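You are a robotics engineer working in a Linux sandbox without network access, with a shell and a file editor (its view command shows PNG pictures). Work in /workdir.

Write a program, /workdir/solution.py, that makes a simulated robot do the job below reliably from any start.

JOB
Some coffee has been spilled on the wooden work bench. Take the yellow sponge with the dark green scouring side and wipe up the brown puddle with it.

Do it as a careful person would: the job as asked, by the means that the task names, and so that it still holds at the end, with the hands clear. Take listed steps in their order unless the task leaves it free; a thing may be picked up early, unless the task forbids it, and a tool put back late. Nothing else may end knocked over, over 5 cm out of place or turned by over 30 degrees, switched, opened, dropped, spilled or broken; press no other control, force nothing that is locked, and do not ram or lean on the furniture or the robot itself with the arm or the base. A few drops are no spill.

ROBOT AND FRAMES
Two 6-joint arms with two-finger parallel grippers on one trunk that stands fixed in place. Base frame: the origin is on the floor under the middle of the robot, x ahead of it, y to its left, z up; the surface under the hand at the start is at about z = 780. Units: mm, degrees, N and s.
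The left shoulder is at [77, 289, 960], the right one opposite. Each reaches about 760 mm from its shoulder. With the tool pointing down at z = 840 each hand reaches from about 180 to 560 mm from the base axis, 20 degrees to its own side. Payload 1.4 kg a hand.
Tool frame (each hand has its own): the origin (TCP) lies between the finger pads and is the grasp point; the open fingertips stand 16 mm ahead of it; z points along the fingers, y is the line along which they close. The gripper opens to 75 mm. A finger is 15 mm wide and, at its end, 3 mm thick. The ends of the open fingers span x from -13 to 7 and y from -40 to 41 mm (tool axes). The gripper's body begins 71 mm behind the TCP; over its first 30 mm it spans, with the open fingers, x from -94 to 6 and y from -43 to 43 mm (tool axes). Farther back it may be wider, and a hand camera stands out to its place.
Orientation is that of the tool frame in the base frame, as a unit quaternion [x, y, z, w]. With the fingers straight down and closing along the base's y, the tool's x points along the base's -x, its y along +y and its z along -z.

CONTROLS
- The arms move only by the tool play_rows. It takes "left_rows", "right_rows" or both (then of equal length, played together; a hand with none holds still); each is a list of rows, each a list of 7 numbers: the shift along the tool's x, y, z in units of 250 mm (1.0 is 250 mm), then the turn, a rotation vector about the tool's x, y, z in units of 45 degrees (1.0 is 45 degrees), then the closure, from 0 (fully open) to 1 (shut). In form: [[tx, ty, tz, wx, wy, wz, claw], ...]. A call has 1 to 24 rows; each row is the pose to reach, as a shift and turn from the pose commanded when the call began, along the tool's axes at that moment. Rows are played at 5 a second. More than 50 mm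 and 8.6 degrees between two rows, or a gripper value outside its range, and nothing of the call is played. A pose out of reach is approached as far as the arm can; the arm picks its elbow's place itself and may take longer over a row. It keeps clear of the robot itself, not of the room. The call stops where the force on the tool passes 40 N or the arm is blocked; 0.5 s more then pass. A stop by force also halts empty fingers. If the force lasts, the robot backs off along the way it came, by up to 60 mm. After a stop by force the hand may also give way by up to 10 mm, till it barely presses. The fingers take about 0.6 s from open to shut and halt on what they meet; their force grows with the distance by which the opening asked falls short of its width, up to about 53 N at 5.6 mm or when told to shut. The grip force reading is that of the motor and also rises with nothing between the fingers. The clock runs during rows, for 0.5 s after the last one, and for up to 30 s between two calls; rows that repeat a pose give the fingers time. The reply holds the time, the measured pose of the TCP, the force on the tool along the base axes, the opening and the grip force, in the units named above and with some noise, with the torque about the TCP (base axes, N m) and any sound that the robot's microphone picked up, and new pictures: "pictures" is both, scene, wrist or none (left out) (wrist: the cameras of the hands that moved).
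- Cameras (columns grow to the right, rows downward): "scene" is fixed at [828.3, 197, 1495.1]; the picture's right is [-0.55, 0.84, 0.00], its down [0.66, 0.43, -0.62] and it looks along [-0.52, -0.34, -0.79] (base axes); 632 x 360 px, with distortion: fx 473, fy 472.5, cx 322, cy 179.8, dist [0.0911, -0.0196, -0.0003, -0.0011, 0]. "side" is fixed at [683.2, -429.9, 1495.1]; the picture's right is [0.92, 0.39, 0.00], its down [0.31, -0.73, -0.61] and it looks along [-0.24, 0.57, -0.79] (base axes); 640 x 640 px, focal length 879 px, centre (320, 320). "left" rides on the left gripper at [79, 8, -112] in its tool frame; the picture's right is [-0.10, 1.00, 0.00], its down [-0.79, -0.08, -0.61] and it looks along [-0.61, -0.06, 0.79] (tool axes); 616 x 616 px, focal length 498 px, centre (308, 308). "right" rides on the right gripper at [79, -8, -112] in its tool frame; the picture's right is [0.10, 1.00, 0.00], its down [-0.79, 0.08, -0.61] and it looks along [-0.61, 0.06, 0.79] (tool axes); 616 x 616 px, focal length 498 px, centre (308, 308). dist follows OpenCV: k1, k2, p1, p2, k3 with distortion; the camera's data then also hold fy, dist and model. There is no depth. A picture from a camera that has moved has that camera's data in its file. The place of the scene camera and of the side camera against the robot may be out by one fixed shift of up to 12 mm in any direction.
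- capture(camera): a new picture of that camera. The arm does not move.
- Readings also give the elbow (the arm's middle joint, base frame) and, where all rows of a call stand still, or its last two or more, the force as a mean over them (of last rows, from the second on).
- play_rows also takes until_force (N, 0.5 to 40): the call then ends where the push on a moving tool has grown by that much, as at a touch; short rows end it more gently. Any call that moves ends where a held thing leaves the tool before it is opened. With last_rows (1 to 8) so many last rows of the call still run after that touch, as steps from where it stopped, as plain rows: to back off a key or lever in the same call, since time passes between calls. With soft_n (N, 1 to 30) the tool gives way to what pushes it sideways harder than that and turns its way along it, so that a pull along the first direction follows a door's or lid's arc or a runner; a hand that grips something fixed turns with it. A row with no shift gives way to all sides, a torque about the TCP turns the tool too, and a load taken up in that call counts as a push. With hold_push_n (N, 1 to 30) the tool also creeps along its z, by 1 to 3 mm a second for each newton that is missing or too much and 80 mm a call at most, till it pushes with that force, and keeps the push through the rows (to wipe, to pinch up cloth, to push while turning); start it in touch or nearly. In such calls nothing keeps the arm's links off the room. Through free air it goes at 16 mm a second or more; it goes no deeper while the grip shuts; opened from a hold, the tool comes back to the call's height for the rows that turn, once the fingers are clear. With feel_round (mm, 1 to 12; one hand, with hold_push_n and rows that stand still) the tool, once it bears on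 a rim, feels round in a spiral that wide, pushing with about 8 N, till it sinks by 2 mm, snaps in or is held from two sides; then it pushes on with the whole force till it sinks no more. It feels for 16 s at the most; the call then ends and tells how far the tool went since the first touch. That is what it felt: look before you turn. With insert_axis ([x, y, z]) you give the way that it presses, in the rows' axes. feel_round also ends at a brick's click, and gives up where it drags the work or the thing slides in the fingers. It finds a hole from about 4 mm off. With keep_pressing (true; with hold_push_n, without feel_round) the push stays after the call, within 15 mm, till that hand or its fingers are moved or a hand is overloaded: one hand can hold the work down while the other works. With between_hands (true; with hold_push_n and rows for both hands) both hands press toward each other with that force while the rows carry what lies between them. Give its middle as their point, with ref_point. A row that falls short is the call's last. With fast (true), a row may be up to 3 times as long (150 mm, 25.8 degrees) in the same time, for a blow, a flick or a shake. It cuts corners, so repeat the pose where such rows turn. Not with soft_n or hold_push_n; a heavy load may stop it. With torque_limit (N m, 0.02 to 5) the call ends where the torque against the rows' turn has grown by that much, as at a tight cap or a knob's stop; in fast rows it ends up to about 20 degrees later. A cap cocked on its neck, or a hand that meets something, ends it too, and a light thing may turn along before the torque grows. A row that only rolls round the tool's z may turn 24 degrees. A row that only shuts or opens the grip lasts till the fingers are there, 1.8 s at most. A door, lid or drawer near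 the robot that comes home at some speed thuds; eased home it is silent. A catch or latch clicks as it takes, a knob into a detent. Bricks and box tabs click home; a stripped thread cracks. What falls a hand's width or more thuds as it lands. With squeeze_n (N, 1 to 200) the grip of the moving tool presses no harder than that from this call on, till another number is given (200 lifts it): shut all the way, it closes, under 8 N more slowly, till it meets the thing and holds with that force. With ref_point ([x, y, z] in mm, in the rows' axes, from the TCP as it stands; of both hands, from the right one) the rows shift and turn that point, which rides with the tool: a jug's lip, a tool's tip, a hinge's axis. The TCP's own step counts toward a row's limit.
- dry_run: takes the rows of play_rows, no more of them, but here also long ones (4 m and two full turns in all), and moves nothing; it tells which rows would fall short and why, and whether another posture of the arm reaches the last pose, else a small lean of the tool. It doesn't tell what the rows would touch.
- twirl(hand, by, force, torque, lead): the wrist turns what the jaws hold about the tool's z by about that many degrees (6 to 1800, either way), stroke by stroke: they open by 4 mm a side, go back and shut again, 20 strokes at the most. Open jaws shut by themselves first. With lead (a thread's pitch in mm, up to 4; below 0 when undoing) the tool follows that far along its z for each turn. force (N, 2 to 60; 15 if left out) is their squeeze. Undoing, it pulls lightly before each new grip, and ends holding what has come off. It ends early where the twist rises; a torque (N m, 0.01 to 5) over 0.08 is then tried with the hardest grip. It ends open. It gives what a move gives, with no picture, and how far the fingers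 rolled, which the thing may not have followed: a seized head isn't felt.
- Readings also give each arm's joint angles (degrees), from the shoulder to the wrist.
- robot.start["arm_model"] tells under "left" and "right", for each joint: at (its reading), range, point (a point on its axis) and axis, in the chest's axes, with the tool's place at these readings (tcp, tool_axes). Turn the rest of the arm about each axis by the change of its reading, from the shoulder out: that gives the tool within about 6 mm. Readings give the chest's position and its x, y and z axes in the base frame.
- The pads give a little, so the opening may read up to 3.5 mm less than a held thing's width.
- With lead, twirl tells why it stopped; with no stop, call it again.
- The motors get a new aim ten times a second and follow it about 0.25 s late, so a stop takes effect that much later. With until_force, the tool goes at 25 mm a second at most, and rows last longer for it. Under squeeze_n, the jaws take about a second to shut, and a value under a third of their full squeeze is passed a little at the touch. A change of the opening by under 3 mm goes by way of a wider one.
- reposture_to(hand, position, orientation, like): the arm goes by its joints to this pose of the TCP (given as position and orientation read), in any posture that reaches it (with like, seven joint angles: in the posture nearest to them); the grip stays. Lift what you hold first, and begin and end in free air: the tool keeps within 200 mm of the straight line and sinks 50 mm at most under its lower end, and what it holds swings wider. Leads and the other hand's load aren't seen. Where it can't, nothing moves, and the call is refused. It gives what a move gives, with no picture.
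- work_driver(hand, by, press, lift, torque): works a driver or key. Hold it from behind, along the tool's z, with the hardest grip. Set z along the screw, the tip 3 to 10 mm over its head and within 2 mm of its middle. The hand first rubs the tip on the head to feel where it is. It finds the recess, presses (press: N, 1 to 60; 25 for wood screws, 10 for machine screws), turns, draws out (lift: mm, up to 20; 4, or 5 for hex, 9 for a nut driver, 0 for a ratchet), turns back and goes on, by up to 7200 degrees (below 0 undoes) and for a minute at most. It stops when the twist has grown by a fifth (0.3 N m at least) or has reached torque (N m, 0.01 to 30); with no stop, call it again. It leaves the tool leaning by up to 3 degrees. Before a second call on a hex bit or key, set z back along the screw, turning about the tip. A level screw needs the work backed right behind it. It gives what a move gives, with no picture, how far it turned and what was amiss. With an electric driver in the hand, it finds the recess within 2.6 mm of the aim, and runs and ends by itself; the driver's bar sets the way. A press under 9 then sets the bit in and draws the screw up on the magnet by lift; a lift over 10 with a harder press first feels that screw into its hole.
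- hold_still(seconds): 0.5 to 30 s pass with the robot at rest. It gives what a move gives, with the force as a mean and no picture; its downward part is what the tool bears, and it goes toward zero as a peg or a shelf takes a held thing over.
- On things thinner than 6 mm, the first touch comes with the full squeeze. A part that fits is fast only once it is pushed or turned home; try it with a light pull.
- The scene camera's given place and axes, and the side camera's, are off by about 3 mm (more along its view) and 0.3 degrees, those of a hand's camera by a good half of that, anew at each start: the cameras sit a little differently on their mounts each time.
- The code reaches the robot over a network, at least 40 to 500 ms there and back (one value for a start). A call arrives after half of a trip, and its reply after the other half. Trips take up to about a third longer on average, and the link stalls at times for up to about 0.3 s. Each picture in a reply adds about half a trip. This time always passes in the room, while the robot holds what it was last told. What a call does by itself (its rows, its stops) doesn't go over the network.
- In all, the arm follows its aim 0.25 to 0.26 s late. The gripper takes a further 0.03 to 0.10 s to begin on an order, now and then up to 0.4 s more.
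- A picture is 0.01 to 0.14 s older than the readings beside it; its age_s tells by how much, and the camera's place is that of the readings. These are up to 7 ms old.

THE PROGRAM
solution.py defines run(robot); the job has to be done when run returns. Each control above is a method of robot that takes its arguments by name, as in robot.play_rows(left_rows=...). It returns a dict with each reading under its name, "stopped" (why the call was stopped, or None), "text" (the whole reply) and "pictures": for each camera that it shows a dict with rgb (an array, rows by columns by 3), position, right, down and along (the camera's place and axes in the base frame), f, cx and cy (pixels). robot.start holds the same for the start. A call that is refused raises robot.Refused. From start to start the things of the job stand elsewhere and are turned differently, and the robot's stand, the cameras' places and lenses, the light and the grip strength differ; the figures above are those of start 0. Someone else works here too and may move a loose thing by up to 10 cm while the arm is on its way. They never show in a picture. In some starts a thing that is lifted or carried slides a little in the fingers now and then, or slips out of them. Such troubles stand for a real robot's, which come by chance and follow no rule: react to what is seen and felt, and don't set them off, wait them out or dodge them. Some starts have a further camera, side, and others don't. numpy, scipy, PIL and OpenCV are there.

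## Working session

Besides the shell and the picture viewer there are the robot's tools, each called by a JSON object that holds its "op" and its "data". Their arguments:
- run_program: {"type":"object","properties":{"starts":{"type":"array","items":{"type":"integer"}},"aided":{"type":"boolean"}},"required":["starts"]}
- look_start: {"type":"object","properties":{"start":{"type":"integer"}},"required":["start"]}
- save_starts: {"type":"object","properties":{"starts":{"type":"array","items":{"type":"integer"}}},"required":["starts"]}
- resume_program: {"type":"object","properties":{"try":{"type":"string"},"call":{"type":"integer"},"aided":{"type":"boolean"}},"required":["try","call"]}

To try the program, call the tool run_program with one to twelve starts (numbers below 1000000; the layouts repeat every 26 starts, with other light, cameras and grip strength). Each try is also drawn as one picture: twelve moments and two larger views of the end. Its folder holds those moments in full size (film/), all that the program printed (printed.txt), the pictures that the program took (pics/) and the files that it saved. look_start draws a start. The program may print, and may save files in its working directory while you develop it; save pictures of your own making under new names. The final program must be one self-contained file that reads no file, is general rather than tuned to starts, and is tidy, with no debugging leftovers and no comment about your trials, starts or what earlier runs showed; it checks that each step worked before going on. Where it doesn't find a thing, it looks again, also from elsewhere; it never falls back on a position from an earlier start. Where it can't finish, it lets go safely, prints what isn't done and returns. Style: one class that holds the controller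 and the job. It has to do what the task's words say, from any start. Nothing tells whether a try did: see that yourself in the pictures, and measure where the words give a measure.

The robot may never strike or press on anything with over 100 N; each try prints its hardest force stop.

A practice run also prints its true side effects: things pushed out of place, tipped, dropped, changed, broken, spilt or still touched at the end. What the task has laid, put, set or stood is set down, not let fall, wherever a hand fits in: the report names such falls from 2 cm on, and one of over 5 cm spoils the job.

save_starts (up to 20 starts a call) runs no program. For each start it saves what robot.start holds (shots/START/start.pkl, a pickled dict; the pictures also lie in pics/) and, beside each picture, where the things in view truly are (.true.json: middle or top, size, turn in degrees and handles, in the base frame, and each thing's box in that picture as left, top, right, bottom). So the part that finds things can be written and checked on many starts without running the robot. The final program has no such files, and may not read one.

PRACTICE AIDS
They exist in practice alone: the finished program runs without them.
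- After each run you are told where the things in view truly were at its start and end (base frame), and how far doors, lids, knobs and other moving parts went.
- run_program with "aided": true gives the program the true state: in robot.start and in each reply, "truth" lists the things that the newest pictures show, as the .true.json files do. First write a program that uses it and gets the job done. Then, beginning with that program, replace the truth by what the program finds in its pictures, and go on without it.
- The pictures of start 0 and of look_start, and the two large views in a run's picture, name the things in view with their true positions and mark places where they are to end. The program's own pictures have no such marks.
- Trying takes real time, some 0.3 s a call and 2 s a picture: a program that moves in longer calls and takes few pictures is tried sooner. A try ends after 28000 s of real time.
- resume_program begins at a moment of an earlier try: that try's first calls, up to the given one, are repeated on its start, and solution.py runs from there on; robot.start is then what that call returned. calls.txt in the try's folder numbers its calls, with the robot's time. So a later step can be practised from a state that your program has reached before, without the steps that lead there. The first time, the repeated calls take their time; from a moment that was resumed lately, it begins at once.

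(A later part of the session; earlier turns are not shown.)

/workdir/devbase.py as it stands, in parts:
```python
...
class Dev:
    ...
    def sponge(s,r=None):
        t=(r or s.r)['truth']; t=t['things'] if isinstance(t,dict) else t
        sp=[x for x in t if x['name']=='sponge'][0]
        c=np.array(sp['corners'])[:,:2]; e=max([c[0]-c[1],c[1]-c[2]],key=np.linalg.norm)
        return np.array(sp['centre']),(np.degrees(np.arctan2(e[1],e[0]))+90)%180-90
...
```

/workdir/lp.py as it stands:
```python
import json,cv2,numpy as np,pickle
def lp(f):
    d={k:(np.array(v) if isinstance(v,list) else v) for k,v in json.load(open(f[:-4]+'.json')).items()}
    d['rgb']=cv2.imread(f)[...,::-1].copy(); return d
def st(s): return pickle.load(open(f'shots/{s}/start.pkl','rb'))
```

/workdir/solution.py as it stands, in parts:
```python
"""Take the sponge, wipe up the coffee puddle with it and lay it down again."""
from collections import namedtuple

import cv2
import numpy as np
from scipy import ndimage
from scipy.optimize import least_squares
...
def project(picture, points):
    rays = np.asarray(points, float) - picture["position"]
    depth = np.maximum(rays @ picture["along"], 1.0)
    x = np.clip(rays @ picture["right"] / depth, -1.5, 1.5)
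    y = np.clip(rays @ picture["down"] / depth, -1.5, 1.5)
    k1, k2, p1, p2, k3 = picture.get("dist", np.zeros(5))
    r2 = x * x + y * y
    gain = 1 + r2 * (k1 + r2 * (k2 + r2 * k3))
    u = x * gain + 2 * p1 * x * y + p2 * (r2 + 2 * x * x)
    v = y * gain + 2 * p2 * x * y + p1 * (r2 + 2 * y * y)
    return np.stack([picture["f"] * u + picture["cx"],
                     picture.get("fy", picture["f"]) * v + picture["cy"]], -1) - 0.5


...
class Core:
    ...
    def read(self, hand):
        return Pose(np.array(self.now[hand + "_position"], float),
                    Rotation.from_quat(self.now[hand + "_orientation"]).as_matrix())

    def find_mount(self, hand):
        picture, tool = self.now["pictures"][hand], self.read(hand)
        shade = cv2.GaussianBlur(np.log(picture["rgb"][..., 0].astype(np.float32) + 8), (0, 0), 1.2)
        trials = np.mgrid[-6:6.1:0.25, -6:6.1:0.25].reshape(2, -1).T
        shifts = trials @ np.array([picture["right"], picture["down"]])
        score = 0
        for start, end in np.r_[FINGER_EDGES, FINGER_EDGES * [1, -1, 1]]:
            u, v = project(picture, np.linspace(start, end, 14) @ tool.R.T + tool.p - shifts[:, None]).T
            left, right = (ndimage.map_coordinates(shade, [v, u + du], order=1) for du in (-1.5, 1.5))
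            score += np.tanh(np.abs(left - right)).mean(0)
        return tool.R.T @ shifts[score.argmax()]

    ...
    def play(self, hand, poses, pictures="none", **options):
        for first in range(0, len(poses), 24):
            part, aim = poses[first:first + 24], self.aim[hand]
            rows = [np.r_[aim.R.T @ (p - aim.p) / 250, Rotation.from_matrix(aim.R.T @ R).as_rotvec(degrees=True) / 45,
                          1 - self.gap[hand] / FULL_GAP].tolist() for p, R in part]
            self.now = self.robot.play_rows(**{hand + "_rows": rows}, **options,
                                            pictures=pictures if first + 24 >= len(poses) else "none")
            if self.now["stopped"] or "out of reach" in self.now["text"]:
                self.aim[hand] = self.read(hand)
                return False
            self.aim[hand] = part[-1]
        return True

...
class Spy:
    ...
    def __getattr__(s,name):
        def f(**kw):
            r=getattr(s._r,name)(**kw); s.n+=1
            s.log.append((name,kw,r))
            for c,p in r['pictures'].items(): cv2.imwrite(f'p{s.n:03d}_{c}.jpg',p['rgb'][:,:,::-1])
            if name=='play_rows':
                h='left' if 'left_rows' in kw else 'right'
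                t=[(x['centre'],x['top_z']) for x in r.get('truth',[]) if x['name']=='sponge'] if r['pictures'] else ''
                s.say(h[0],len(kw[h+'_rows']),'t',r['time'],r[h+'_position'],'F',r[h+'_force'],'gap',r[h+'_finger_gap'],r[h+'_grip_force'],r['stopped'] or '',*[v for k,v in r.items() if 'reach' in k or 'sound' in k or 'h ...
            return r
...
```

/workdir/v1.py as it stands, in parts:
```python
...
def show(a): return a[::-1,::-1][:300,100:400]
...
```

View /workdir/pics/c_a.png

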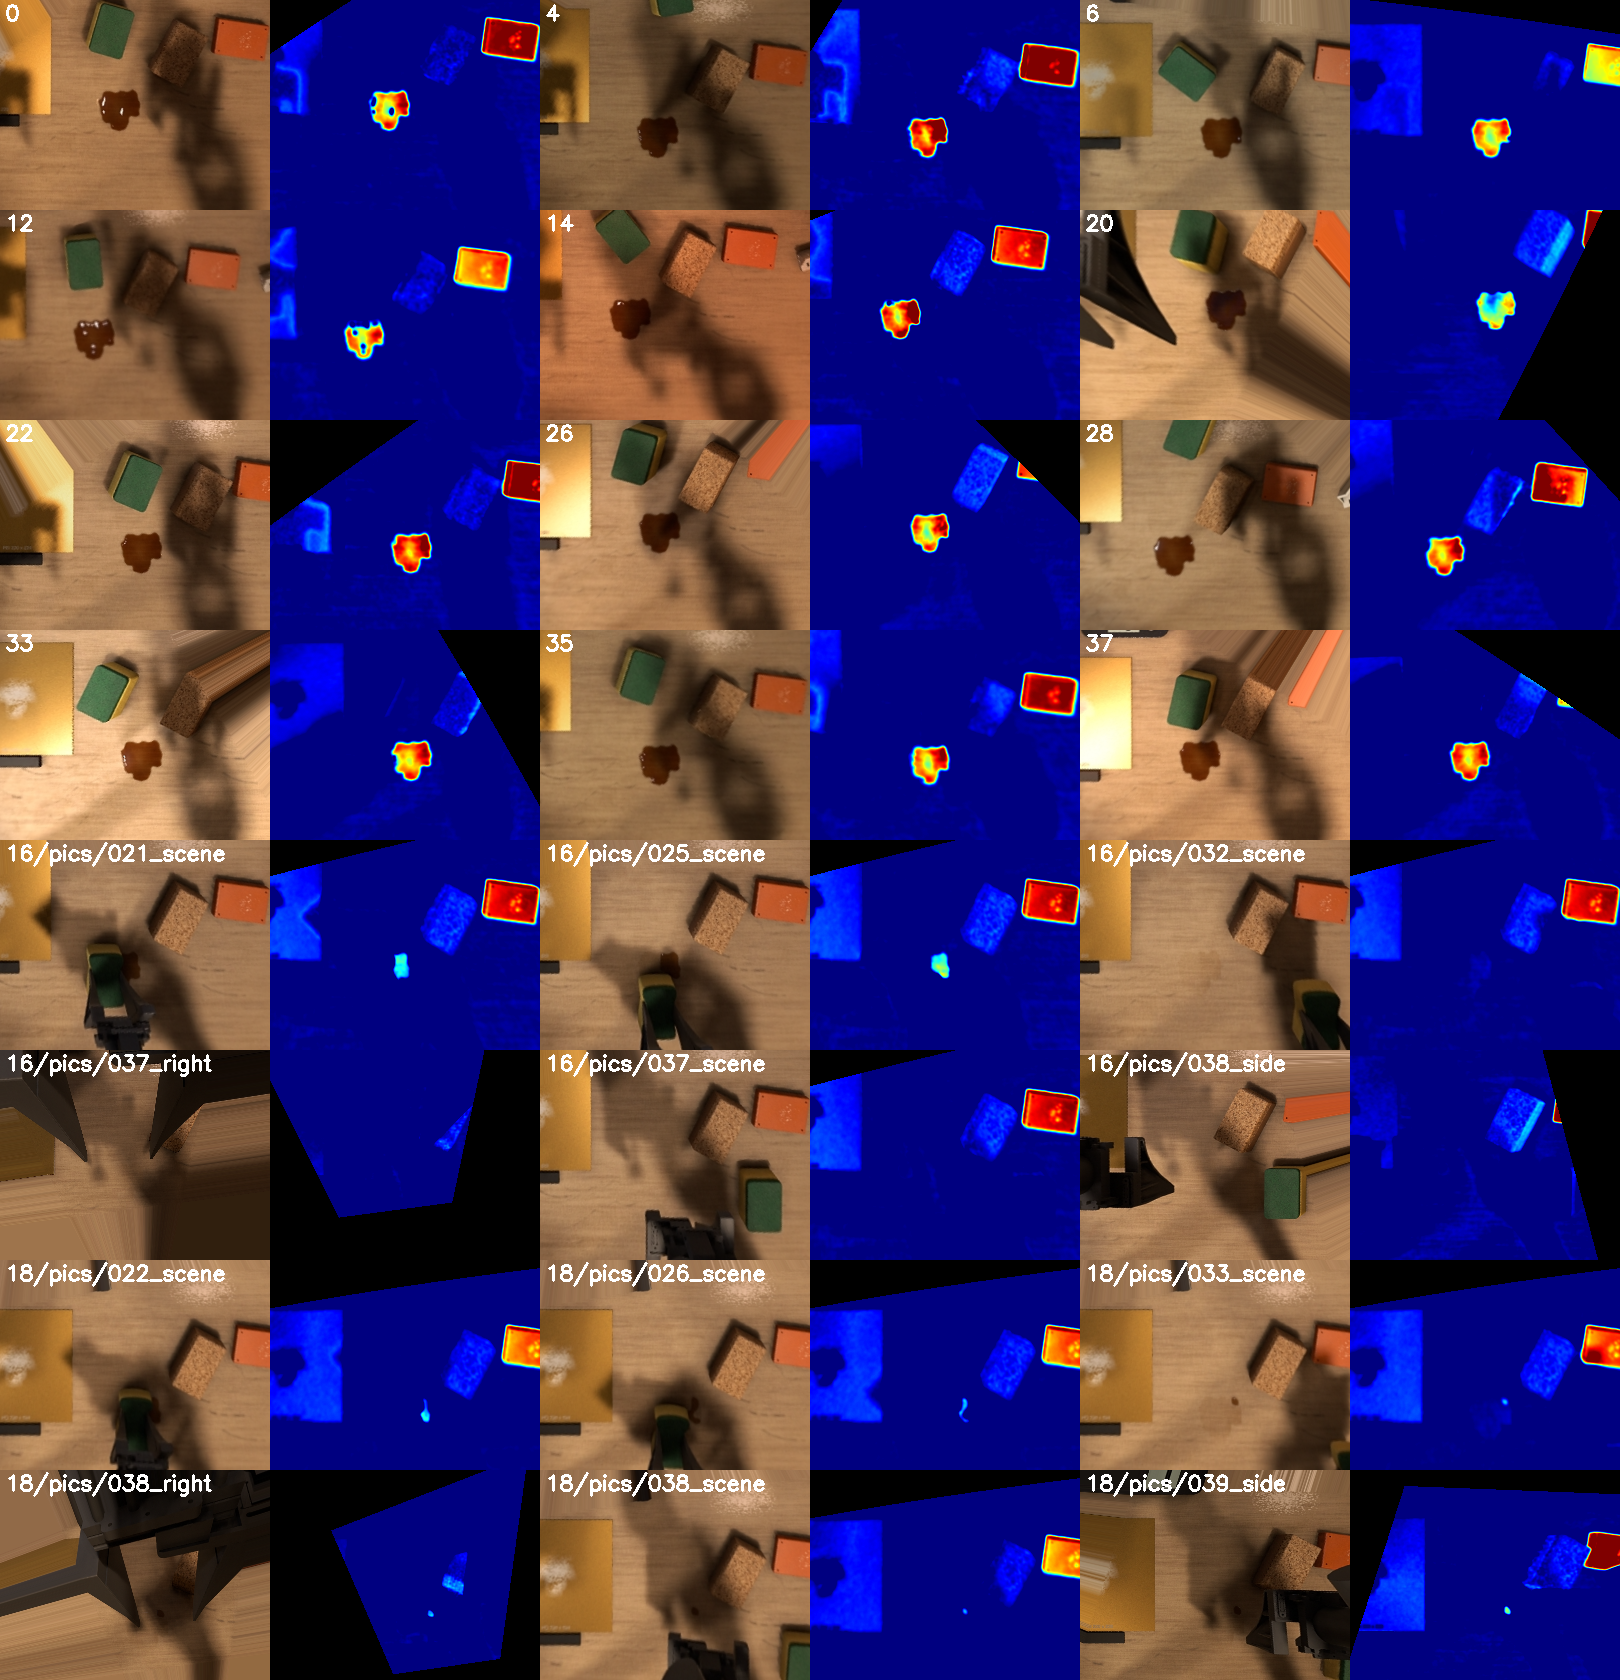

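```bash
cd /workdir && cat > main.py <<'E'
"""Take the sponge, wipe up the coffee puddle with it and lay it down again.

The fixed cameras map the bench. The arm's readings are off by several degrees, so the hand camera
measures the sponge's green pad, which is known to lie level, and that corrects the readings.
Lengths are in mm and angles in degrees, in the base frame unless stated otherwise.
"""
from collections import namedtuple

import cv2
import numpy as np
from scipy import ndimage
from scipy.optimize import least_squares
from scipy.spatial.transform import Rotation

Pose = namedtuple("Pose", "p R")        # position and axes
Place = namedtuple("Place", "xy yaw")   # middle of the sponge and heading of its long side
Grip = namedtuple("Grip", "turn lean back")   # the tool's heading against the sponge, its lean, its offset

# The robot
SIDE = {"left": 1, "right": -1}
OTHER = {"left": "right", "right": "left"}
ARM_BASE = {hand: np.array([60.0, 300.0 * side, 960.0]) for hand, side in SIDE.items()}
SHOULDER_LINK, UPPER_ARM, FOREARM, WRIST_LINK = 20.0, 264.0, 252.2, 74.0
WRIST_ZERO, WRIST_RANGE, ROLL_RANGE = 76.2, 88.0, 118.0
MIN_STRETCH, MAX_STRETCH = 120.0, 510.0
TRUNK_FRONT = 200.0
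FULL_GAP = 75.0
WRIST = np.array([-44.0, 0.0, -166.3])   # this and the next three are in the tool frame
CAMERA = np.array([79.0, 0.0, -112.0])
VIEW_POINT = np.array([-46.0, 0.0, 140.0])
FINGER_EDGES = np.array([[[-5.3, 37.5, 14.3], [-15.3, 37.5, 3.1]],
                         [[7.5, 39.5, 13.2], [4.2, 45.3, -3.5]]])

# The bench and the sponge
UP = np.array([0.0, 0.0, 1.0])
LEVEL = 1 - UP
BENCH_Z = 780.0
CELL = 2.0
MAP = np.dstack(np.meshgrid(np.arange(220, 850, CELL), np.arange(-450, 450, CELL), [BENCH_Z], indexing="ij"))
SPONGE = np.array([94.8, 64.1, 32.0])
PAD_Z = BENCH_Z + SPONGE[2]
PAD_THICKNESS, PAD_CORNER, PAD_BEVEL = 6.6, 8.4, 1.6

# The job; heights are those of the TCP over the pad of the lying sponge
HOVER, CARRY, GRASP, SET_DOWN, WIPE = 32.0, 40.0, -7.0, -13.0, -21.0
DRAG_PRESS = 42.0
HOLD_GAP = 49.0
HOLD_FORCE = 1.5
WIPE_MARGIN, STROKE, PASSES = 12.0, 55.0, 3
TAKE_TRIES, ROUNDS = 8, 6


# ---------------------------------------------------------------- geometry

def turn(axis, degrees):
    """Rotation matrices about one axis, for one angle or an array of them."""
    matrices = Rotation.from_euler(axis, np.reshape(degrees, (-1, 1)), degrees=True).as_matrix()
    return matrices.reshape(np.shape(degrees) + (3, 3))


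def tool_axes(yaw, lean):
    """The fingers point down, tipped forward by lean toward the heading yaw."""
    return turn("z", yaw) @ turn("y", 180 - np.asarray(lean))


def bearing(vector):
    return np.degrees(np.arctan2(vector[..., 1], vector[..., 0]))


def wrap(angle, period=360):
    return (angle + period / 2) % period - period / 2


def at_height(xy, z):
    return np.insert(np.asarray(xy, float), 2, z, axis=-1)


def combinations(*choices):
    """One flat array for each list of choices, which together run through all combinations."""
    return [values.ravel() for values in np.meshgrid(*choices)]


def top_of(place):
    return Pose(at_height(place.xy, PAD_Z), turn("z", place.yaw))


def place_of(top):
    return Place(top.p[:2], bearing(top.R[:, 0]))


def agree(place, other, distance, angle):
    return np.linalg.norm(place.xy - other.xy) < distance and abs(wrap(place.yaw - other.yaw, 180)) < angle


def tool_pose(place, grip, height):
    """The tool's pose for a grip on the sponge at a place."""
    yaw = place.yaw + grip.turn
    offset = turn("z", yaw)[..., 0] * np.expand_dims(grip.back, -1)
    return Pose(at_height(place.xy, PAD_Z + height) - offset, tool_axes(yaw, grip.lean))


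def line(start, end, step):
    """Poses from start to end, close enough together to be played as rows."""
    spin = Rotation.from_matrix(start.R.T @ end.R).as_rotvec()
    count = int(max(np.linalg.norm(end.p - start.p) / step, np.degrees(np.linalg.norm(spin)) / min(7, step / 2))) + 1
    return [Pose(start.p + t * (end.p - start.p), start.R @ Rotation.from_rotvec(t * spin).as_matrix())
            for t in np.arange(1, count + 1) / count]


def arm_plane(hand, pose):
    """Axes whose x points from the arm's base toward its wrist."""
    return turn("z", bearing(pose.p + pose.R @ WRIST - ARM_BASE[hand]))


def arm_slack(hand, pose):
    """Room left to the nearest limit of the arm (mm or degrees); below zero the pose is out of reach."""
    wrist = pose.p + pose.R @ WRIST - ARM_BASE[hand]
    axes = arm_plane(hand, pose).swapaxes(-1, -2) @ pose.R
    pitch = np.arctan2(axes[..., 0, 2], -axes[..., 2, 2])
    out = np.hypot(wrist[..., 0], wrist[..., 1]) - SHOULDER_LINK - WRIST_LINK * np.sin(pitch)
    up = wrist[..., 2] + WRIST_LINK * np.cos(pitch)
    stretch = np.hypot(out, up)
    droop = np.arccos(np.clip((FOREARM ** 2 + stretch ** 2 - UPPER_ARM ** 2) / (2 * FOREARM * stretch), -1, 1))
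    bend = WRIST_ZERO + np.degrees(np.arctan2(up, out) - droop - pitch)
    roll = np.arccos(np.clip(-axes[..., 0, 0] * np.cos(pitch) - axes[..., 2, 0] * np.sin(pitch), -1, 1))
    return np.min([MAX_STRETCH - stretch, stretch - MIN_STRETCH, WRIST_RANGE - np.abs(bend),
                   ROLL_RANGE - np.degrees(roll), (pose.p + pose.R @ CAMERA)[..., 0] - TRUNK_FRONT], axis=0)


# ---------------------------------------------------------------- pictures

def project(picture, points):
    """The pixels at which points appear."""
    rays = points - picture["position"]
    depth = np.maximum(rays @ picture["along"], 1.0)
    x = np.clip(rays @ picture["right"] / depth, -1.2, 1.2)
    y = np.clip(rays @ picture["down"] / depth, -1.2, 1.2)
    k1, k2, p1, p2, k3 = picture.get("dist", np.zeros(5))
    r2 = np.minimum(x * x + y * y, 1.2)
    gain = 1 + r2 * (k1 + r2 * (k2 + r2 * k3))
    u = x * gain + 2 * p1 * x * y + p2 * (r2 + 2 * x * x)
    v = y * gain + 2 * p2 * x * y + p1 * (r2 + 2 * y * y)
    return np.stack([picture["f"] * u + picture["cx"],
                     picture.get("fy", picture["f"]) * v + picture["cy"]], -1) - 0.5


def cast(picture, pixels, z):
    """The points at height z that pixels show."""
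    lens = np.array([[picture["f"], 0, picture["cx"]], [0, picture.get("fy", picture["f"]), picture["cy"]], [0, 0, 1]])
    flat = cv2.undistortPoints(pixels[:, None] + 0.5, lens, np.array(picture.get("dist", np.zeros(5)), float))[:, 0]
    rays = flat @ np.array([picture["right"], picture["down"]]) + picture["along"]
    return picture["position"] + rays * (z - picture["position"][2]) / np.minimum(rays[:, 2:], -1e-3)


def inside(picture, pixels, border):
    rows, columns = picture["rgb"].shape[:2]
    return np.all((pixels >= border) & (pixels <= np.array([columns, rows]) - 1 - border), -1)


def blur(image, sigma):
    return cv2.GaussianBlur(image, (0, 0), sigma)


def against_wood(picture):
    """The colours as multiples of the bench's own, which takes out exposure and colour cast."""
    pixels = project(picture, MAP[::3, ::3])
    u, v = pixels[inside(picture, pixels, 0)].astype(int).T
    rgb = picture["rgb"].astype(np.float32) + 1
    samples = rgb[v, u]
    red, yellow = np.log(samples[:, :2] / samples[:, 1:]).T
    wood = samples[(red > 0.05) & (red < 0.75) & (yellow > 0.15) & (yellow < 0.8) & (samples[:, 0] > 70)]
    return rgb / (np.median(wood, 0) if len(wood) > 30 else np.float32([160, 115, 75]))


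# ---------------------------------------------------------------- the sponge in a picture

def pad_model():
    """Points on the rounded rim of the scouring pad, about the middle of its top."""
    points = []
    for inset, depth in ((0, PAD_THICKNESS), (0, PAD_BEVEL), (0.3 * PAD_BEVEL, 0.3 * PAD_BEVEL), (PAD_BEVEL, 0)):
        for quarter, signs in enumerate(((1, 1), (-1, 1), (-1, -1), (1, -1))):
            for angle in np.radians(np.linspace(0, 90, 5) + 90 * quarter):
                arc = (PAD_CORNER - inset) * np.array([np.cos(angle), np.sin(angle)])
                points.append([*((SPONGE[:2] / 2 - PAD_CORNER) * signs + arc), -depth])
    return np.array(points)


PAD = pad_model()


def pad_outline(picture):
    """Subpixel points on the edge of the largest green patch, or None."""
    colours = against_wood(picture)
    r, g, b = cv2.split(blur(colours, 1.0))
    green = ndimage.binary_opening((g - r > 0.2 * (g + r + 0.02)) & (g > 0.75 * b), np.ones((3, 3)))
    contours, _ = cv2.findContours(green.astype(np.uint8), cv2.RETR_EXTERNAL, cv2.CHAIN_APPROX_NONE)
    contour = max(contours, key=cv2.contourArea, default=None)
    if contour is None or cv2.contourArea(contour) < 200:
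        return None
    edge = ndimage.gaussian_filter1d(contour[:, 0].astype(float), 2, axis=0, mode="wrap")
    normal = (np.roll(edge, -4, 0) - np.roll(edge, 4, 0))[:, ::-1] * [-1, 1]
    normal /= np.linalg.norm(normal, axis=1, keepdims=True) + 1e-9
    probes = edge[:, None] + normal[:, None] * np.arange(-4, 4.1, 0.5)[:, None]
    redness = blur(colours[..., 0] - 0.6 * colours[..., 1], 0.8)
    profile = ndimage.map_coordinates(redness, [probes[..., 1], probes[..., 0]], order=1, mode="nearest")
    inner = profile[:, :2].mean(1, keepdims=True)
    rise = profile[:, -2:].mean(1, keepdims=True) - inner
    beyond = np.clip((profile - inner) / np.maximum(rise, 1e-3), 0, 1).mean(1, keepdims=True)
    edge = (edge + normal * (0.5 - beyond) * 8.5)[inside(picture, edge, 5) & (rise[:, 0] > 0.03)]
    return edge[::max(1, len(edge) // 150)] if len(edge) > 40 else None


def hull(points):
    return points[cv2.convexHull(points.astype(np.float32), returnPoints=False)[:, 0]]


def hull_area(points):
    return cv2.contourArea(hull(points).astype(np.float32))


def outside_pad(picture, top, pixels):
    """How far each pixel lies outside the outline that a pad with this top would have."""
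    corners = hull(project(picture, PAD @ top.R.T + top.p))
    normal = (np.roll(corners, -1, 0) - corners)[:, ::-1] * [1, -1]
    normal /= np.linalg.norm(normal, axis=1, keepdims=True) + 1e-12
    return (pixels @ normal.T - (corners * normal).sum(1)).max(1)


def fit_level(picture, quality):
    """The place of the lying sponge, or None unless that share of its pad is seen and fits."""
    edge = pad_outline(picture)
    if edge is None:
        return None
    middle = cast(picture, edge, PAD_Z).mean(0)[:2]
    fit = min((least_squares(lambda v: outside_pad(picture, top_of(Place(v[:2], v[2])), edge),
                             [*middle, yaw], loss="cauchy", max_nfev=40) for yaw in (-60, 1, 60)),
              key=lambda result: result.cost)
    place = Place(fit.x[:2], wrap(fit.x[2], 180))
    top = top_of(place)
    seen, whole = hull_area(edge), hull_area(project(picture, PAD @ top.R.T + top.p))
    fitting = np.mean(np.abs(fit.fun) < 0.035 * np.sqrt(whole))
    return place if fitting * min(seen, whole) > quality * max(seen, whole) else None


def fit_free(picture, guess):
    """The pose of the pad's top in a close picture, fitted from a guess, or None."""
    edge = pad_outline(picture)
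    if edge is None:
        return None

    def top(v):
        return Pose(guess.p + v[:3], Rotation.from_euler("zxy", v[3:], degrees=True).as_matrix() @ guess.R)

    def misfit(v, level):
        return np.r_[outside_pad(picture, top(v), edge), level * v[4:]]

    fit = least_squares(misfit, np.zeros(6), args=(10,), max_nfev=30)
    fit = least_squares(misfit, fit.x, args=(0.1,), loss="cauchy", max_nfev=40)
    return top(fit.x) if np.mean(np.abs(fit.fun) < 1.0) > 0.65 else None


# ---------------------------------------------------------------- maps of the bench

def from_above(picture, image):
    """An image laid onto the cells of MAP, and the mask of the cells that it covers."""
    pixels = project(picture, MAP).astype(np.float32)
    return cv2.remap(image, pixels, None, cv2.INTER_LINEAR, borderMode=cv2.BORDER_REPLICATE), inside(picture, pixels, 2)


def grown(mask, by):
    return ndimage.distance_transform_edt(~mask) * CELL <= by if mask.any() else mask


def patches(mask, least_area):
    labels, _ = ndimage.label(mask)
    return [labels == k for k in np.flatnonzero(np.bincount(labels.ravel()) * CELL ** 2 >= least_area) if k]


def bench_colours(picture):
    """Per cell: brightness, and how much redder and yellower it is than wood in like shade; NaN if unseen."""
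    logs, seen = from_above(picture, np.log(blur(against_wood(picture), 0.8) + 0.03))
    r, g, b = np.where(seen, np.moveaxis(blur(logs, 0.8), 2, 0), np.nan)
    shade = np.minimum(r, 0)
    return g, r - g + 0.15 * shade, g - b + 0.2 * shade


def find_puddle(picture):
    """The mask of the largest dark brown patch that is wholly in view and is no box, or None."""
    light, red, _ = bench_colours(picture)
    border = grown(np.isnan(light), 4)
    found = []
    for patch in patches(ndimage.binary_closing(red > 0.2, iterations=2), 500):
        _, (length, width), _ = cv2.minAreaRect(np.argwhere(patch).astype(np.float32))
        ragged = patch.sum() < 0.88 * (length + 1) * (width + 1)
        if ragged and np.median(light[patch]) < -0.7 and np.median(red[patch]) > 0.26 and not border[patch].any():
            found.append(ndimage.binary_fill_holes(patch))
    return max(found, key=np.sum, default=None)


def find_traces(picture, puddle):
    """The mask of the coffee that is left where the puddle was, or None if that spot is hidden."""
    _, red, _ = bench_colours(picture)
    near, around = grown(puddle, 10), grown(puddle, 25)
    traces = np.zeros_like(puddle)
    for patch in patches(red > 0.06, 30):
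        if near[patch].mean() > 0.5 and around[patch].all() and red[patch].max() > 0.1:
            traces |= patch
    return traces if traces.any() or np.mean(red[puddle] > -0.2) > 0.9 else None


def find_bare_wood(picture, sponge):
    """The mask of the cells that show plain wood, or only the sponge at its place."""
    _, red, yellow = bench_colours(picture)
    grey, seen = from_above(picture, blur(np.log(against_wood(picture)[..., :2].mean(2) + 0.15), 0.6))
    rough = blur(np.abs(blur(grey, 0.5) - blur(grey, 1.5)), 2.5)
    bare = (np.abs(red) < 0.18) & (np.abs(yellow) < 0.25) & (rough < 2.6 * np.percentile(rough[seen], 35))
    things = patches(ndimage.binary_opening(~bare, iterations=3), 1200)
    top = top_of(sponge)
    body = np.r_[PAD, PAD * LEVEL - SPONGE * UP] @ top.R.T + top.p
    outline = np.zeros(picture["rgb"].shape[:2], np.uint8)
    cv2.fillConvexPoly(outline, hull(project(picture, body)).round().astype(np.int32), 1)
    return ~np.any(things, axis=0) | grown((from_above(picture, outline)[0] > 0) & seen, 12)


def clutter_under(clutter, place):
    """The share of the sponge's footprint that meets the clutter, for one place or an array of them."""
    footprint = np.c_[tuple(combinations(np.linspace(-0.5, 0.5, 7), np.linspace(-0.5, 0.5, 5)))] * SPONGE[:2]
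    points = footprint @ turn("z", -place.yaw)[..., :2, :2] + place.xy[..., None, :]
    cells = np.moveaxis((points - MAP[0, 0, :2]) / CELL, -1, 0)
    return ndimage.map_coordinates(clutter, cells, order=0, cval=1.0).mean(-1)


class Wiper:
    """Controls the arms and does the job."""

    def __init__(self, robot):
        self.robot = robot
        self.now = robot.start
        self.rest = {hand: self.read(hand) for hand in SIDE}
        self.aim = dict(self.rest)
        self.gap = dict.fromkeys(SIDE, FULL_GAP)
        self.shift = {hand: np.zeros(3) for hand in SIDE}
        self.twist = {hand: np.eye(3) for hand in SIDE}
        self.mount = {hand: self.find_mount(hand) for hand in SIDE}
        self.hand = "right"
        self.puddle = self.clutter = self.home = self.grip = None

    # ------------------------------------------------------------ where the hands truly are

    def read(self, hand):
        return Pose(np.array(self.now[hand + "_position"], float),
                    Rotation.from_quat(self.now[hand + "_orientation"]).as_matrix())

    def find_mount(self, hand):
        """How far the hand's camera sits off its stated place, judged by where it sees the open fingers."""
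        picture, tool = self.now["pictures"][hand], self.read(hand)
        shade = blur(np.log(picture["rgb"][..., 0].astype(np.float32) + 8), 1.2)
        steps = np.arange(-6, 6.1, 0.25)
        shifts = np.c_[tuple(combinations(steps, steps))] @ np.array([picture["right"], picture["down"]])
        contrast = 0
        for start, end in np.r_[FINGER_EDGES, FINGER_EDGES * [1, -1, 1]]:
            u, v = project(picture, np.linspace(start, end, 14) @ tool.R.T + tool.p - shifts[:, None]).T
            left, right = (ndimage.map_coordinates(shade, [v, u + du], order=1) for du in (-1.5, 1.5))
            contrast += np.tanh(np.abs(left - right)).mean(0)
        return tool.R.T @ shifts[contrast.argmax()]

    def skew(self, hand, pose):
        """The turn from the read axes to the true ones; it swings round with the arm."""
        plane = arm_plane(hand, pose)
        return plane @ self.twist[hand] @ plane.swapaxes(-1, -2)

    def as_read(self, hand, pose):
        return Pose(pose.p - self.shift[hand], self.skew(hand, pose).swapaxes(-1, -2) @ pose.R)

    def tool(self):
        """The true pose of the working hand."""
        read = self.read(self.hand)
        return Pose(read.p + self.shift[self.hand], self.skew(self.hand, read) @ read.R)

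    def calibrate(self, seen, place):
        """Correct the working hand's readings so that the pad it has seen lies level at place."""
        top, read, tool = top_of(place), self.read(self.hand), self.tool()
        fix, plane = top.R @ seen.R.T, arm_plane(self.hand, read)
        self.shift[self.hand] = top.p + fix @ (tool.p - seen.p) - read.p
        self.twist[self.hand] = plane.T @ fix @ tool.R @ read.R.T @ plane

    def slack(self, hand, *poses):
        return np.min([arm_slack(hand, self.as_read(hand, pose)) for pose in poses], axis=0)

    # ------------------------------------------------------------ moving

    def command(self, hand, goal, step, dwell=0):
        """Send a hand straight to a pose as read. Tells whether all of the way was played."""
        poses = line(self.aim[hand], goal, step) + [goal] * dwell
        for first in range(0, len(poses), 24):
            part, aim = poses[first:first + 24], self.aim[hand]
            rows = [np.r_[aim.R.T @ (p - aim.p) / 250, Rotation.from_matrix(aim.R.T @ R).as_rotvec(degrees=True) / 45,
                          1 - self.gap[hand] / FULL_GAP].tolist() for p, R in part]
            self.now = self.robot.play_rows(**{hand + "_rows": rows}, pictures="none")
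            if self.now["stopped"] or "out of reach" in self.now["text"]:
                self.aim[hand] = self.read(hand)
                return False
            self.aim[hand] = part[-1]
        return True

    def move(self, pose, step=30):
        return self.command(self.hand, self.as_read(self.hand, pose), step)

    def nudge(self, by, step=8):
        aim = self.aim[self.hand]
        return self.command(self.hand, Pose(aim.p + by, aim.R), step)

    def close_in(self, pose, directions, tolerance):
        """The soft arm lags, so aim farther by what is still missing along these directions."""
        for _ in range(3):
            missing = (pose.p - self.tool().p) * directions
            lead = (self.aim[self.hand].p + self.shift[self.hand] + missing - pose.p) * directions
            if np.linalg.norm(missing) < tolerance or np.linalg.norm(lead) > 50 or not self.nudge(missing):
                break

    def set_gap(self, gap):
        self.gap[self.hand] = gap
        self.command(self.hand, self.aim[self.hand], 8, dwell=4)

    def rise(self):
        """Lift the working hand straight up, clear of the things on the bench."""
        tool = self.tool()
        if tool.p[2] < PAD_Z + 50:
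            self.move(Pose(at_height(tool.p[:2], PAD_Z + 70), tool.R), step=12)

    def withdraw(self):
        """Bring both hands back to where they began."""
        self.rise()
        for hand in (self.hand, OTHER[self.hand]):
            if np.linalg.norm(self.aim[hand].p - self.rest[hand].p) > 1:
                self.command(hand, self.rest[hand], 40)

    def work_with(self, hand):
        """Make this the working hand and get the other one out of its way."""
        self.hand, idle = hand, OTHER[hand]
        self.command(idle, Pose(np.array([280.0, 400.0 * SIDE[idle], 1000.0]), tool_axes(0, 0)), 40)

    def look_at(self, point):
        """Show a point to the hand camera, from as steep an angle as the arm allows."""
        lean = np.arange(0, 50, 5)
        axes = tool_axes(bearing(point - ARM_BASE[self.hand]), lean)
        poses = Pose(point - axes @ VIEW_POINT, axes)
        best = np.argmax(np.minimum(self.slack(self.hand, poses), 20) - 0.2 * np.abs(lean - 20))
        self.move(Pose(poses.p[best], poses.R[best]))

    # ------------------------------------------------------------ looking

    def hand_picture(self):
        """A picture from the working hand, with the camera's true place and axes."""
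        picture = self.robot.capture(camera=self.hand)["pictures"][self.hand]
        read, tool = self.read(self.hand), self.tool()
        skew = tool.R @ read.R.T
        position = tool.p + skew @ (picture["position"] - read.p) + tool.R @ self.mount[self.hand]
        return dict(picture, position=position, **{axis: skew @ picture[axis] for axis in ("right", "down", "along")})

    def fixed_pictures(self):
        for camera in ("scene", "side"):
            if camera in self.robot.start["pictures"]:
                yield self.robot.capture(camera=camera)["pictures"][camera]

    def other_views(self):
        """Pictures taken with the hands in ever new places, for as long as more are asked for."""
        for hand, side in SIDE.items():
            self.work_with(hand)
            for x, y in ((420, 0), (420, 150), (600, 150), (600, 0)):
                self.look_at(np.array([x, y * side, BENCH_Z + 80]))
                yield from self.fixed_pictures()
                yield self.hand_picture()

    def search(self, name, find, pictures):
        """Look for a thing in these pictures, then from elsewhere."""
        for views in (pictures, self.other_views()):
            for picture in views:
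                found = find(picture)
                if found is not None:
                    return found
        raise RuntimeError(f"the {name} is nowhere to be seen")

    def survey(self):
        """Map the bench with the hands out of the way, and return the sponge's place."""
        self.withdraw()
        pictures = list(self.fixed_pictures())
        if self.puddle is None:
            self.puddle = self.search("puddle", find_puddle, pictures)
        place = self.search("sponge", lambda picture: fit_level(picture, 0.5), pictures)
        bare = np.any([find_bare_wood(picture, place) for picture in pictures], axis=0)
        self.clutter = blur((~bare | grown(self.puddle, 10)).astype(np.float32), 3)
        return place

    def sight(self, place, distance, angle):
        """The pad's pose in the hand camera, or None unless it lies about level and near place."""
        top = fit_free(self.hand_picture(), top_of(place))
        if top is None or top.R[2, 2] < np.cos(np.radians(angle)) or abs(top.p[2] - PAD_Z) > distance:
            return None
        return top if agree(place_of(top), place, distance, angle) else None

    def look_closely(self, place):
        """Tie the working hand's readings to the map by the sponge. Tells whether that is still at place."""
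        self.look_at(top_of(place).p)
        top = self.sight(place, 60, 20)
        again = next(filter(None, (fit_level(picture, 0.8) for picture in self.fixed_pictures())), place)
        if top is None or not agree(again, place, 15, 6):
            return False
        self.calibrate(top, place)
        return True

    def coffee_left(self, pictures):
        """Whether these pictures show coffee, or None if none shows the spot. Traces are added to the puddle."""
        shown = [traces for traces in (find_traces(picture, self.puddle) for picture in pictures) if traces is not None]
        return bool(np.any(shown)) if shown else None

    # ------------------------------------------------------------ planning

    def plan_grip(self, hand, place):
        """The best grip across the sponge's width, and the arm's slack in it."""
        grips = Grip(*combinations((0, 180), np.arange(6, 43, 3), (2, 9, 16)))
        slack = self.slack(hand, tool_pose(place, grips, GRASP), tool_pose(place, grips, CARRY + 15))
        best = np.argmax(2 * np.minimum(slack, 6) + 0.5 * np.minimum(slack, 20)
                         - 0.3 * np.abs(grips.lean - 30) - 0.6 * grips.back)
        return Grip(*(values[best] for values in grips)), slack[best]

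    def plan_press(self, hand, place, goal):
        """The best way to set the fingertips on the pad to slide it to goal, and the arm's slack in it."""
        ahead = bearing(place.xy - ARM_BASE[hand][:2]) - place.yaw
        grips = Grip(*combinations(ahead + np.arange(-45, 46, 7.5), np.arange(24, 46, 3), (14, 22)))
        first, last = (self.slack(hand, tool_pose(end, grips, HOVER)) for end in (place, goal))
        best = np.argmax(3 * np.minimum(first, 10) + np.minimum(last, 20)
                         - 0.3 * np.abs(grips.lean - 39) - 0.6 * grips.back)
        return Grip(*(values[best] for values in grips)), first[best]

    def plan_place(self, near, grip, room, sliding):
        """A free place close to near where this grip has room; if sliding, the way there counts too."""
        steps = np.arange(-150, 151, 15)
        dx, dy, spin = combinations(steps, steps, np.arange(-90, 91, 15))
        shift = np.c_[dx, dy]
        places = Place(near.xy + shift, near.yaw + spin)
        slack = np.max([self.slack(self.hand, tool_pose(places, grip._replace(turn=end), CARRY)) for end in (0, 180)], 0)
        cost = 10 * np.maximum(room - slack, 0) + np.hypot(dx, dy) + 0.7 * np.abs(spin)
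        for t in (0.25, 0.5, 0.75, 1) if sliding else (1,):
            cost += 400 * clutter_under(self.clutter, Place(near.xy + t * shift, near.yaw + t * spin))
        best = np.argmin(cost)
        return Place(places.xy[best], places.yaw[best])

    def plan_strokes(self):
        """Four corners between which the sponge overlaps all of the puddle, in reach and clear of other things."""
        clutter = self.clutter * ~grown(self.puddle, 16)
        spill = MAP[self.puddle][:, :2]
        ahead = bearing(spill.mean(0) - ARM_BASE[self.hand][:2])
        plans = []
        for swing, share in zip(*combinations(np.arange(-60, 61, 10), (0.5, 0.75, 1))):
            axes = turn("z", ahead + swing)[:2, :2]
            low, high = (spill @ axes).min(0), (spill @ axes).max(0)
            half = np.maximum((high - low - SPONGE[:2]) / 2 + WIPE_MARGIN, 5)
            extra = max(STROKE - 2 * half[0], 0)
            near, far = -half[0] - share * extra, half[0] + (1 - share) * extra
            corners = (low + high) / 2 + np.array([[near, half[1]], [far, half[1]], [far, -half[1]], [near, -half[1]]])
            places = Place(corners @ axes.T, np.full(4, ahead + swing))
            slack = self.slack(self.hand, tool_pose(places, self.grip, WIPE)).min()
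            cost = 3 * max(25 - slack, 0) + 300 * clutter_under(clutter, places).sum() + 0.2 * abs(swing) + 10 * share
            plans.append((cost, [Place(*corner) for corner in zip(*places)]))
        return min(plans, key=lambda plan: plan[0])[1]

    # ------------------------------------------------------------ taking the sponge

    def hover(self, place, grip, tolerance):
        """Centre the fingers over the sponge by eye. Returns its place, or None if that fails."""
        self.move(tool_pose(place, grip._replace(back=grip.back + 20), HOVER + 20))
        for _ in range(9):
            top = self.sight(place, 25, 12)
            if top is None:
                return None
            place = place_of(top)
            self.calibrate(top, place)
            goal, tool, aim = tool_pose(place, grip, HOVER), self.tool(), self.aim[self.hand]
            missing = goal.p - tool.p
            if abs(missing @ goal.R[:, 1]) < tolerance and np.linalg.norm(missing) < 7:
                return place
            self.command(self.hand, Pose(aim.p + missing, self.as_read(self.hand, goal).R), 8)
        return None

    def holding(self):
        return self.grip is not None and self.now[self.hand + "_grip_force"] > HOLD_FORCE

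    def grasp(self, place, grip):
        """Lower the fingers round the sponge and pinch it. Tells whether it is held."""
        place = self.hover(place, grip, 1.5)
        if place is None:
            return False
        goal = tool_pose(place, grip, GRASP)
        self.close_in(goal, UP, 1.5)
        top = self.sight(place, 10, 8)
        if top is None or self.tool().p[2] > goal.p[2] + 4:
            return False
        self.grip = grip
        self.set_gap(HOLD_GAP)
        if not self.holding():
            self.release()
            return False
        self.home = self.home or place
        return True

    def draw_nearer(self, place):
        """Slide and turn the sponge, with two fingertips on its pad, to where it can be gripped."""
        goal = self.plan_place(place, Grip(0, 36, 2), 30, sliding=True)
        press, slack = self.plan_press(self.hand, place, goal)
        if slack < -5 or self.hover(place, press, 4) is None:
            return
        self.set_gap(HOLD_GAP)
        if self.nudge(-DRAG_PRESS * UP):
            height = (self.aim[self.hand].p + self.shift[self.hand])[2] - PAD_Z
            for t in (1 / 3, 2 / 3, 1):
                pose = tool_pose(Place(*(a + t * (b - a) for a, b in zip(place, goal))), press, height)
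                if not self.move(pose, step=8):
                    break
                self.close_in(pose, LEVEL, 8)
            self.move(Pose(at_height(self.tool().p[:2], PAD_Z + height), self.tool().R), step=12)
        self.rise()
        self.set_gap(FULL_GAP)

    def take(self):
        """Get hold of the sponge with the hand that reaches it best."""
        for _ in range(TAKE_TRIES):
            place = self.survey()
            ease = {hand: (np.clip(self.plan_grip(hand, place)[1], 0, 15), self.plan_press(hand, place, place)[1])
                    for hand in SIDE}
            self.work_with(max(ease, key=ease.get))
            if not self.look_closely(place):
                continue
            grip, slack = self.plan_grip(self.hand, place)
            if slack < 3:
                self.draw_nearer(place)
            elif self.grasp(place, grip):
                return
        raise RuntimeError("the sponge could not be taken")

    # ------------------------------------------------------------ working with the sponge

    def carry(self, pose, step):
        """Move the held sponge. Tells whether it is still held and the move went through."""
        return any(self.holding() and self.move(pose, step) for _ in range(2)) and self.holding()

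    def carry_over(self, place):
        """Lift the sponge and bring it above a place."""
        tool = self.tool()
        lifted = Pose(at_height(tool.p[:2], PAD_Z + CARRY), tool.R)
        if self.carry(lifted, 10):
            self.close_in(lifted, UP, 5)
        return self.carry(tool_pose(place, self.grip, CARRY), 20)

    def wipe(self):
        """Rub the sponge to and fro over the puddle. Tells whether it stayed in the hand."""
        corners = self.plan_strokes()
        if not self.carry_over(corners[0]):
            return False
        for corner in [0] + [1, 0, 3, 2, 1, 2, 3, 0] * PASSES:
            pose = tool_pose(corners[corner], self.grip, WIPE)
            if self.carry(pose, 8):
                self.close_in(pose, LEVEL, 5)
        return self.holding()

    def carry_home(self):
        """Bring the sponge above where it was taken, or the nearest free place in reach."""
        place = self.plan_place(self.home, self.grip, 3, sliding=False)
        ends = [Place(place.xy, place.yaw + end) for end in (0, 180)]
        return self.carry_over(max(ends, key=lambda end: self.slack(self.hand, tool_pose(end, self.grip, CARRY))))

    def release(self):
        """Lower the sponge onto the bench if it is still held, open the fingers and lift them clear."""
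        if self.holding():
            aim = self.aim[self.hand].p + self.shift[self.hand]
            self.nudge((PAD_Z + SET_DOWN - aim[2]) * UP)
            if self.tool().p[2] > PAD_Z + GRASP + 2:
                self.nudge(-6 * UP)
        self.grip = None
        self.set_gap(FULL_GAP)
        self.rise()

    def bench_is_clean(self):
        """Look at the wiped spot from close by and through the fixed cameras."""
        self.look_at(MAP[self.puddle].mean(0) + 20 * UP)
        close_up = self.hand_picture()
        self.withdraw()
        return self.coffee_left([close_up, *self.fixed_pictures()]) is False

    def do_job(self):
        wiped = False
        for _ in range(ROUNDS):
            if not self.holding():
                self.take()
            wiped |= self.wipe()
            if self.carry_home() and self.coffee_left(self.fixed_pictures()):
                continue
            self.release()
            if wiped and self.bench_is_clean():
                return
        raise RuntimeError("the bench is not seen to be clean")

    def run(self):
        try:
            self.do_job()
            print("The coffee is wiped up and the sponge lies on the bench again.")
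        except (RuntimeError, self.robot.Refused) as trouble:
            print(f"The coffee is not all wiped up: {trouble}.")
            self.release()
            self.withdraw()


def run(robot):
    Wiper(robot).run()
E
cat > devtools.py <<'E'


# ---- dev only
import pickle, time, traceback
np.set_printoptions(precision=1,suppress=True,linewidth=250)
def _f(v):
    if isinstance(v,Pose): return f'Pose({v.p} yaw {bearing(v.R[:,0]):.1f} tilt {np.degrees(np.arccos(np.clip(v.R[2,2],-1,1))):.1f})'
    if isinstance(v,Place): return f'Place({v.xy} {v.yaw:.1f})'
    if isinstance(v,(tuple,list)): return '('+', '.join(_f(x) for x in v)+')'
    if isinstance(v,dict): return 'pic'
    if isinstance(v,np.ndarray) and v.size>20: return f'mask({v.sum()*4} at {MAP[v].mean(0)[:2] if v.any() else 0})'
    if isinstance(v,(float,np.floating)): return f'{v:.1f}'
    return str(v)[:40]
class Spy:
    def __init__(s,robot):
        s._r=robot; s.start=robot.start; s.Refused=robot.Refused; s.out=open('dbg.txt','w'); s.n=0; s.j=None
        if NOSIDE: s.start=dict(s.start,pictures={k:v for k,v in s.start['pictures'].items() if k!='side'})
    def say(s,*a): print(f'[{s.n}]',*a,file=s.out,flush=True)
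    def __getattr__(s,name):
        def f(**kw):
            r=getattr(s._r,name)(**kw); s.n+=1
            t=[(x['centre'],x['top_z'],x.get('turn')) for x in r.get('truth',[]) if x['name']=='sponge'] if r['pictures'] else ''
            if name=='play_rows':
                h='left' if 'left_rows' in kw else 'right'; s.t=r['time']
                ex=[l for l in r['text'].split('\n') if not l.startswith(('time','left_','right_','chest')) and l.strip()]
                s.say('   ',h[0],len(kw[h+'_rows']),'t',r['time'],np.array(r[h+'_position'])+s.j.shift[h],'F',r[h+'_force'],'gap',r[h+'_finger_gap'],r[h+'_grip_force'],r['stopped'] or '',*[e[:160] for e in ex],*t)
            else: s.say('   ',name,kw,*t)
            return r
        return f
def run(robot):
    spy=Spy(robot); ev=[]
    def trace(owner,name):
        fn=owner[name] if isinstance(owner,dict) else getattr(owner,name)
        def g(*a,**k):
            r=fn(*a,**k); extra=''
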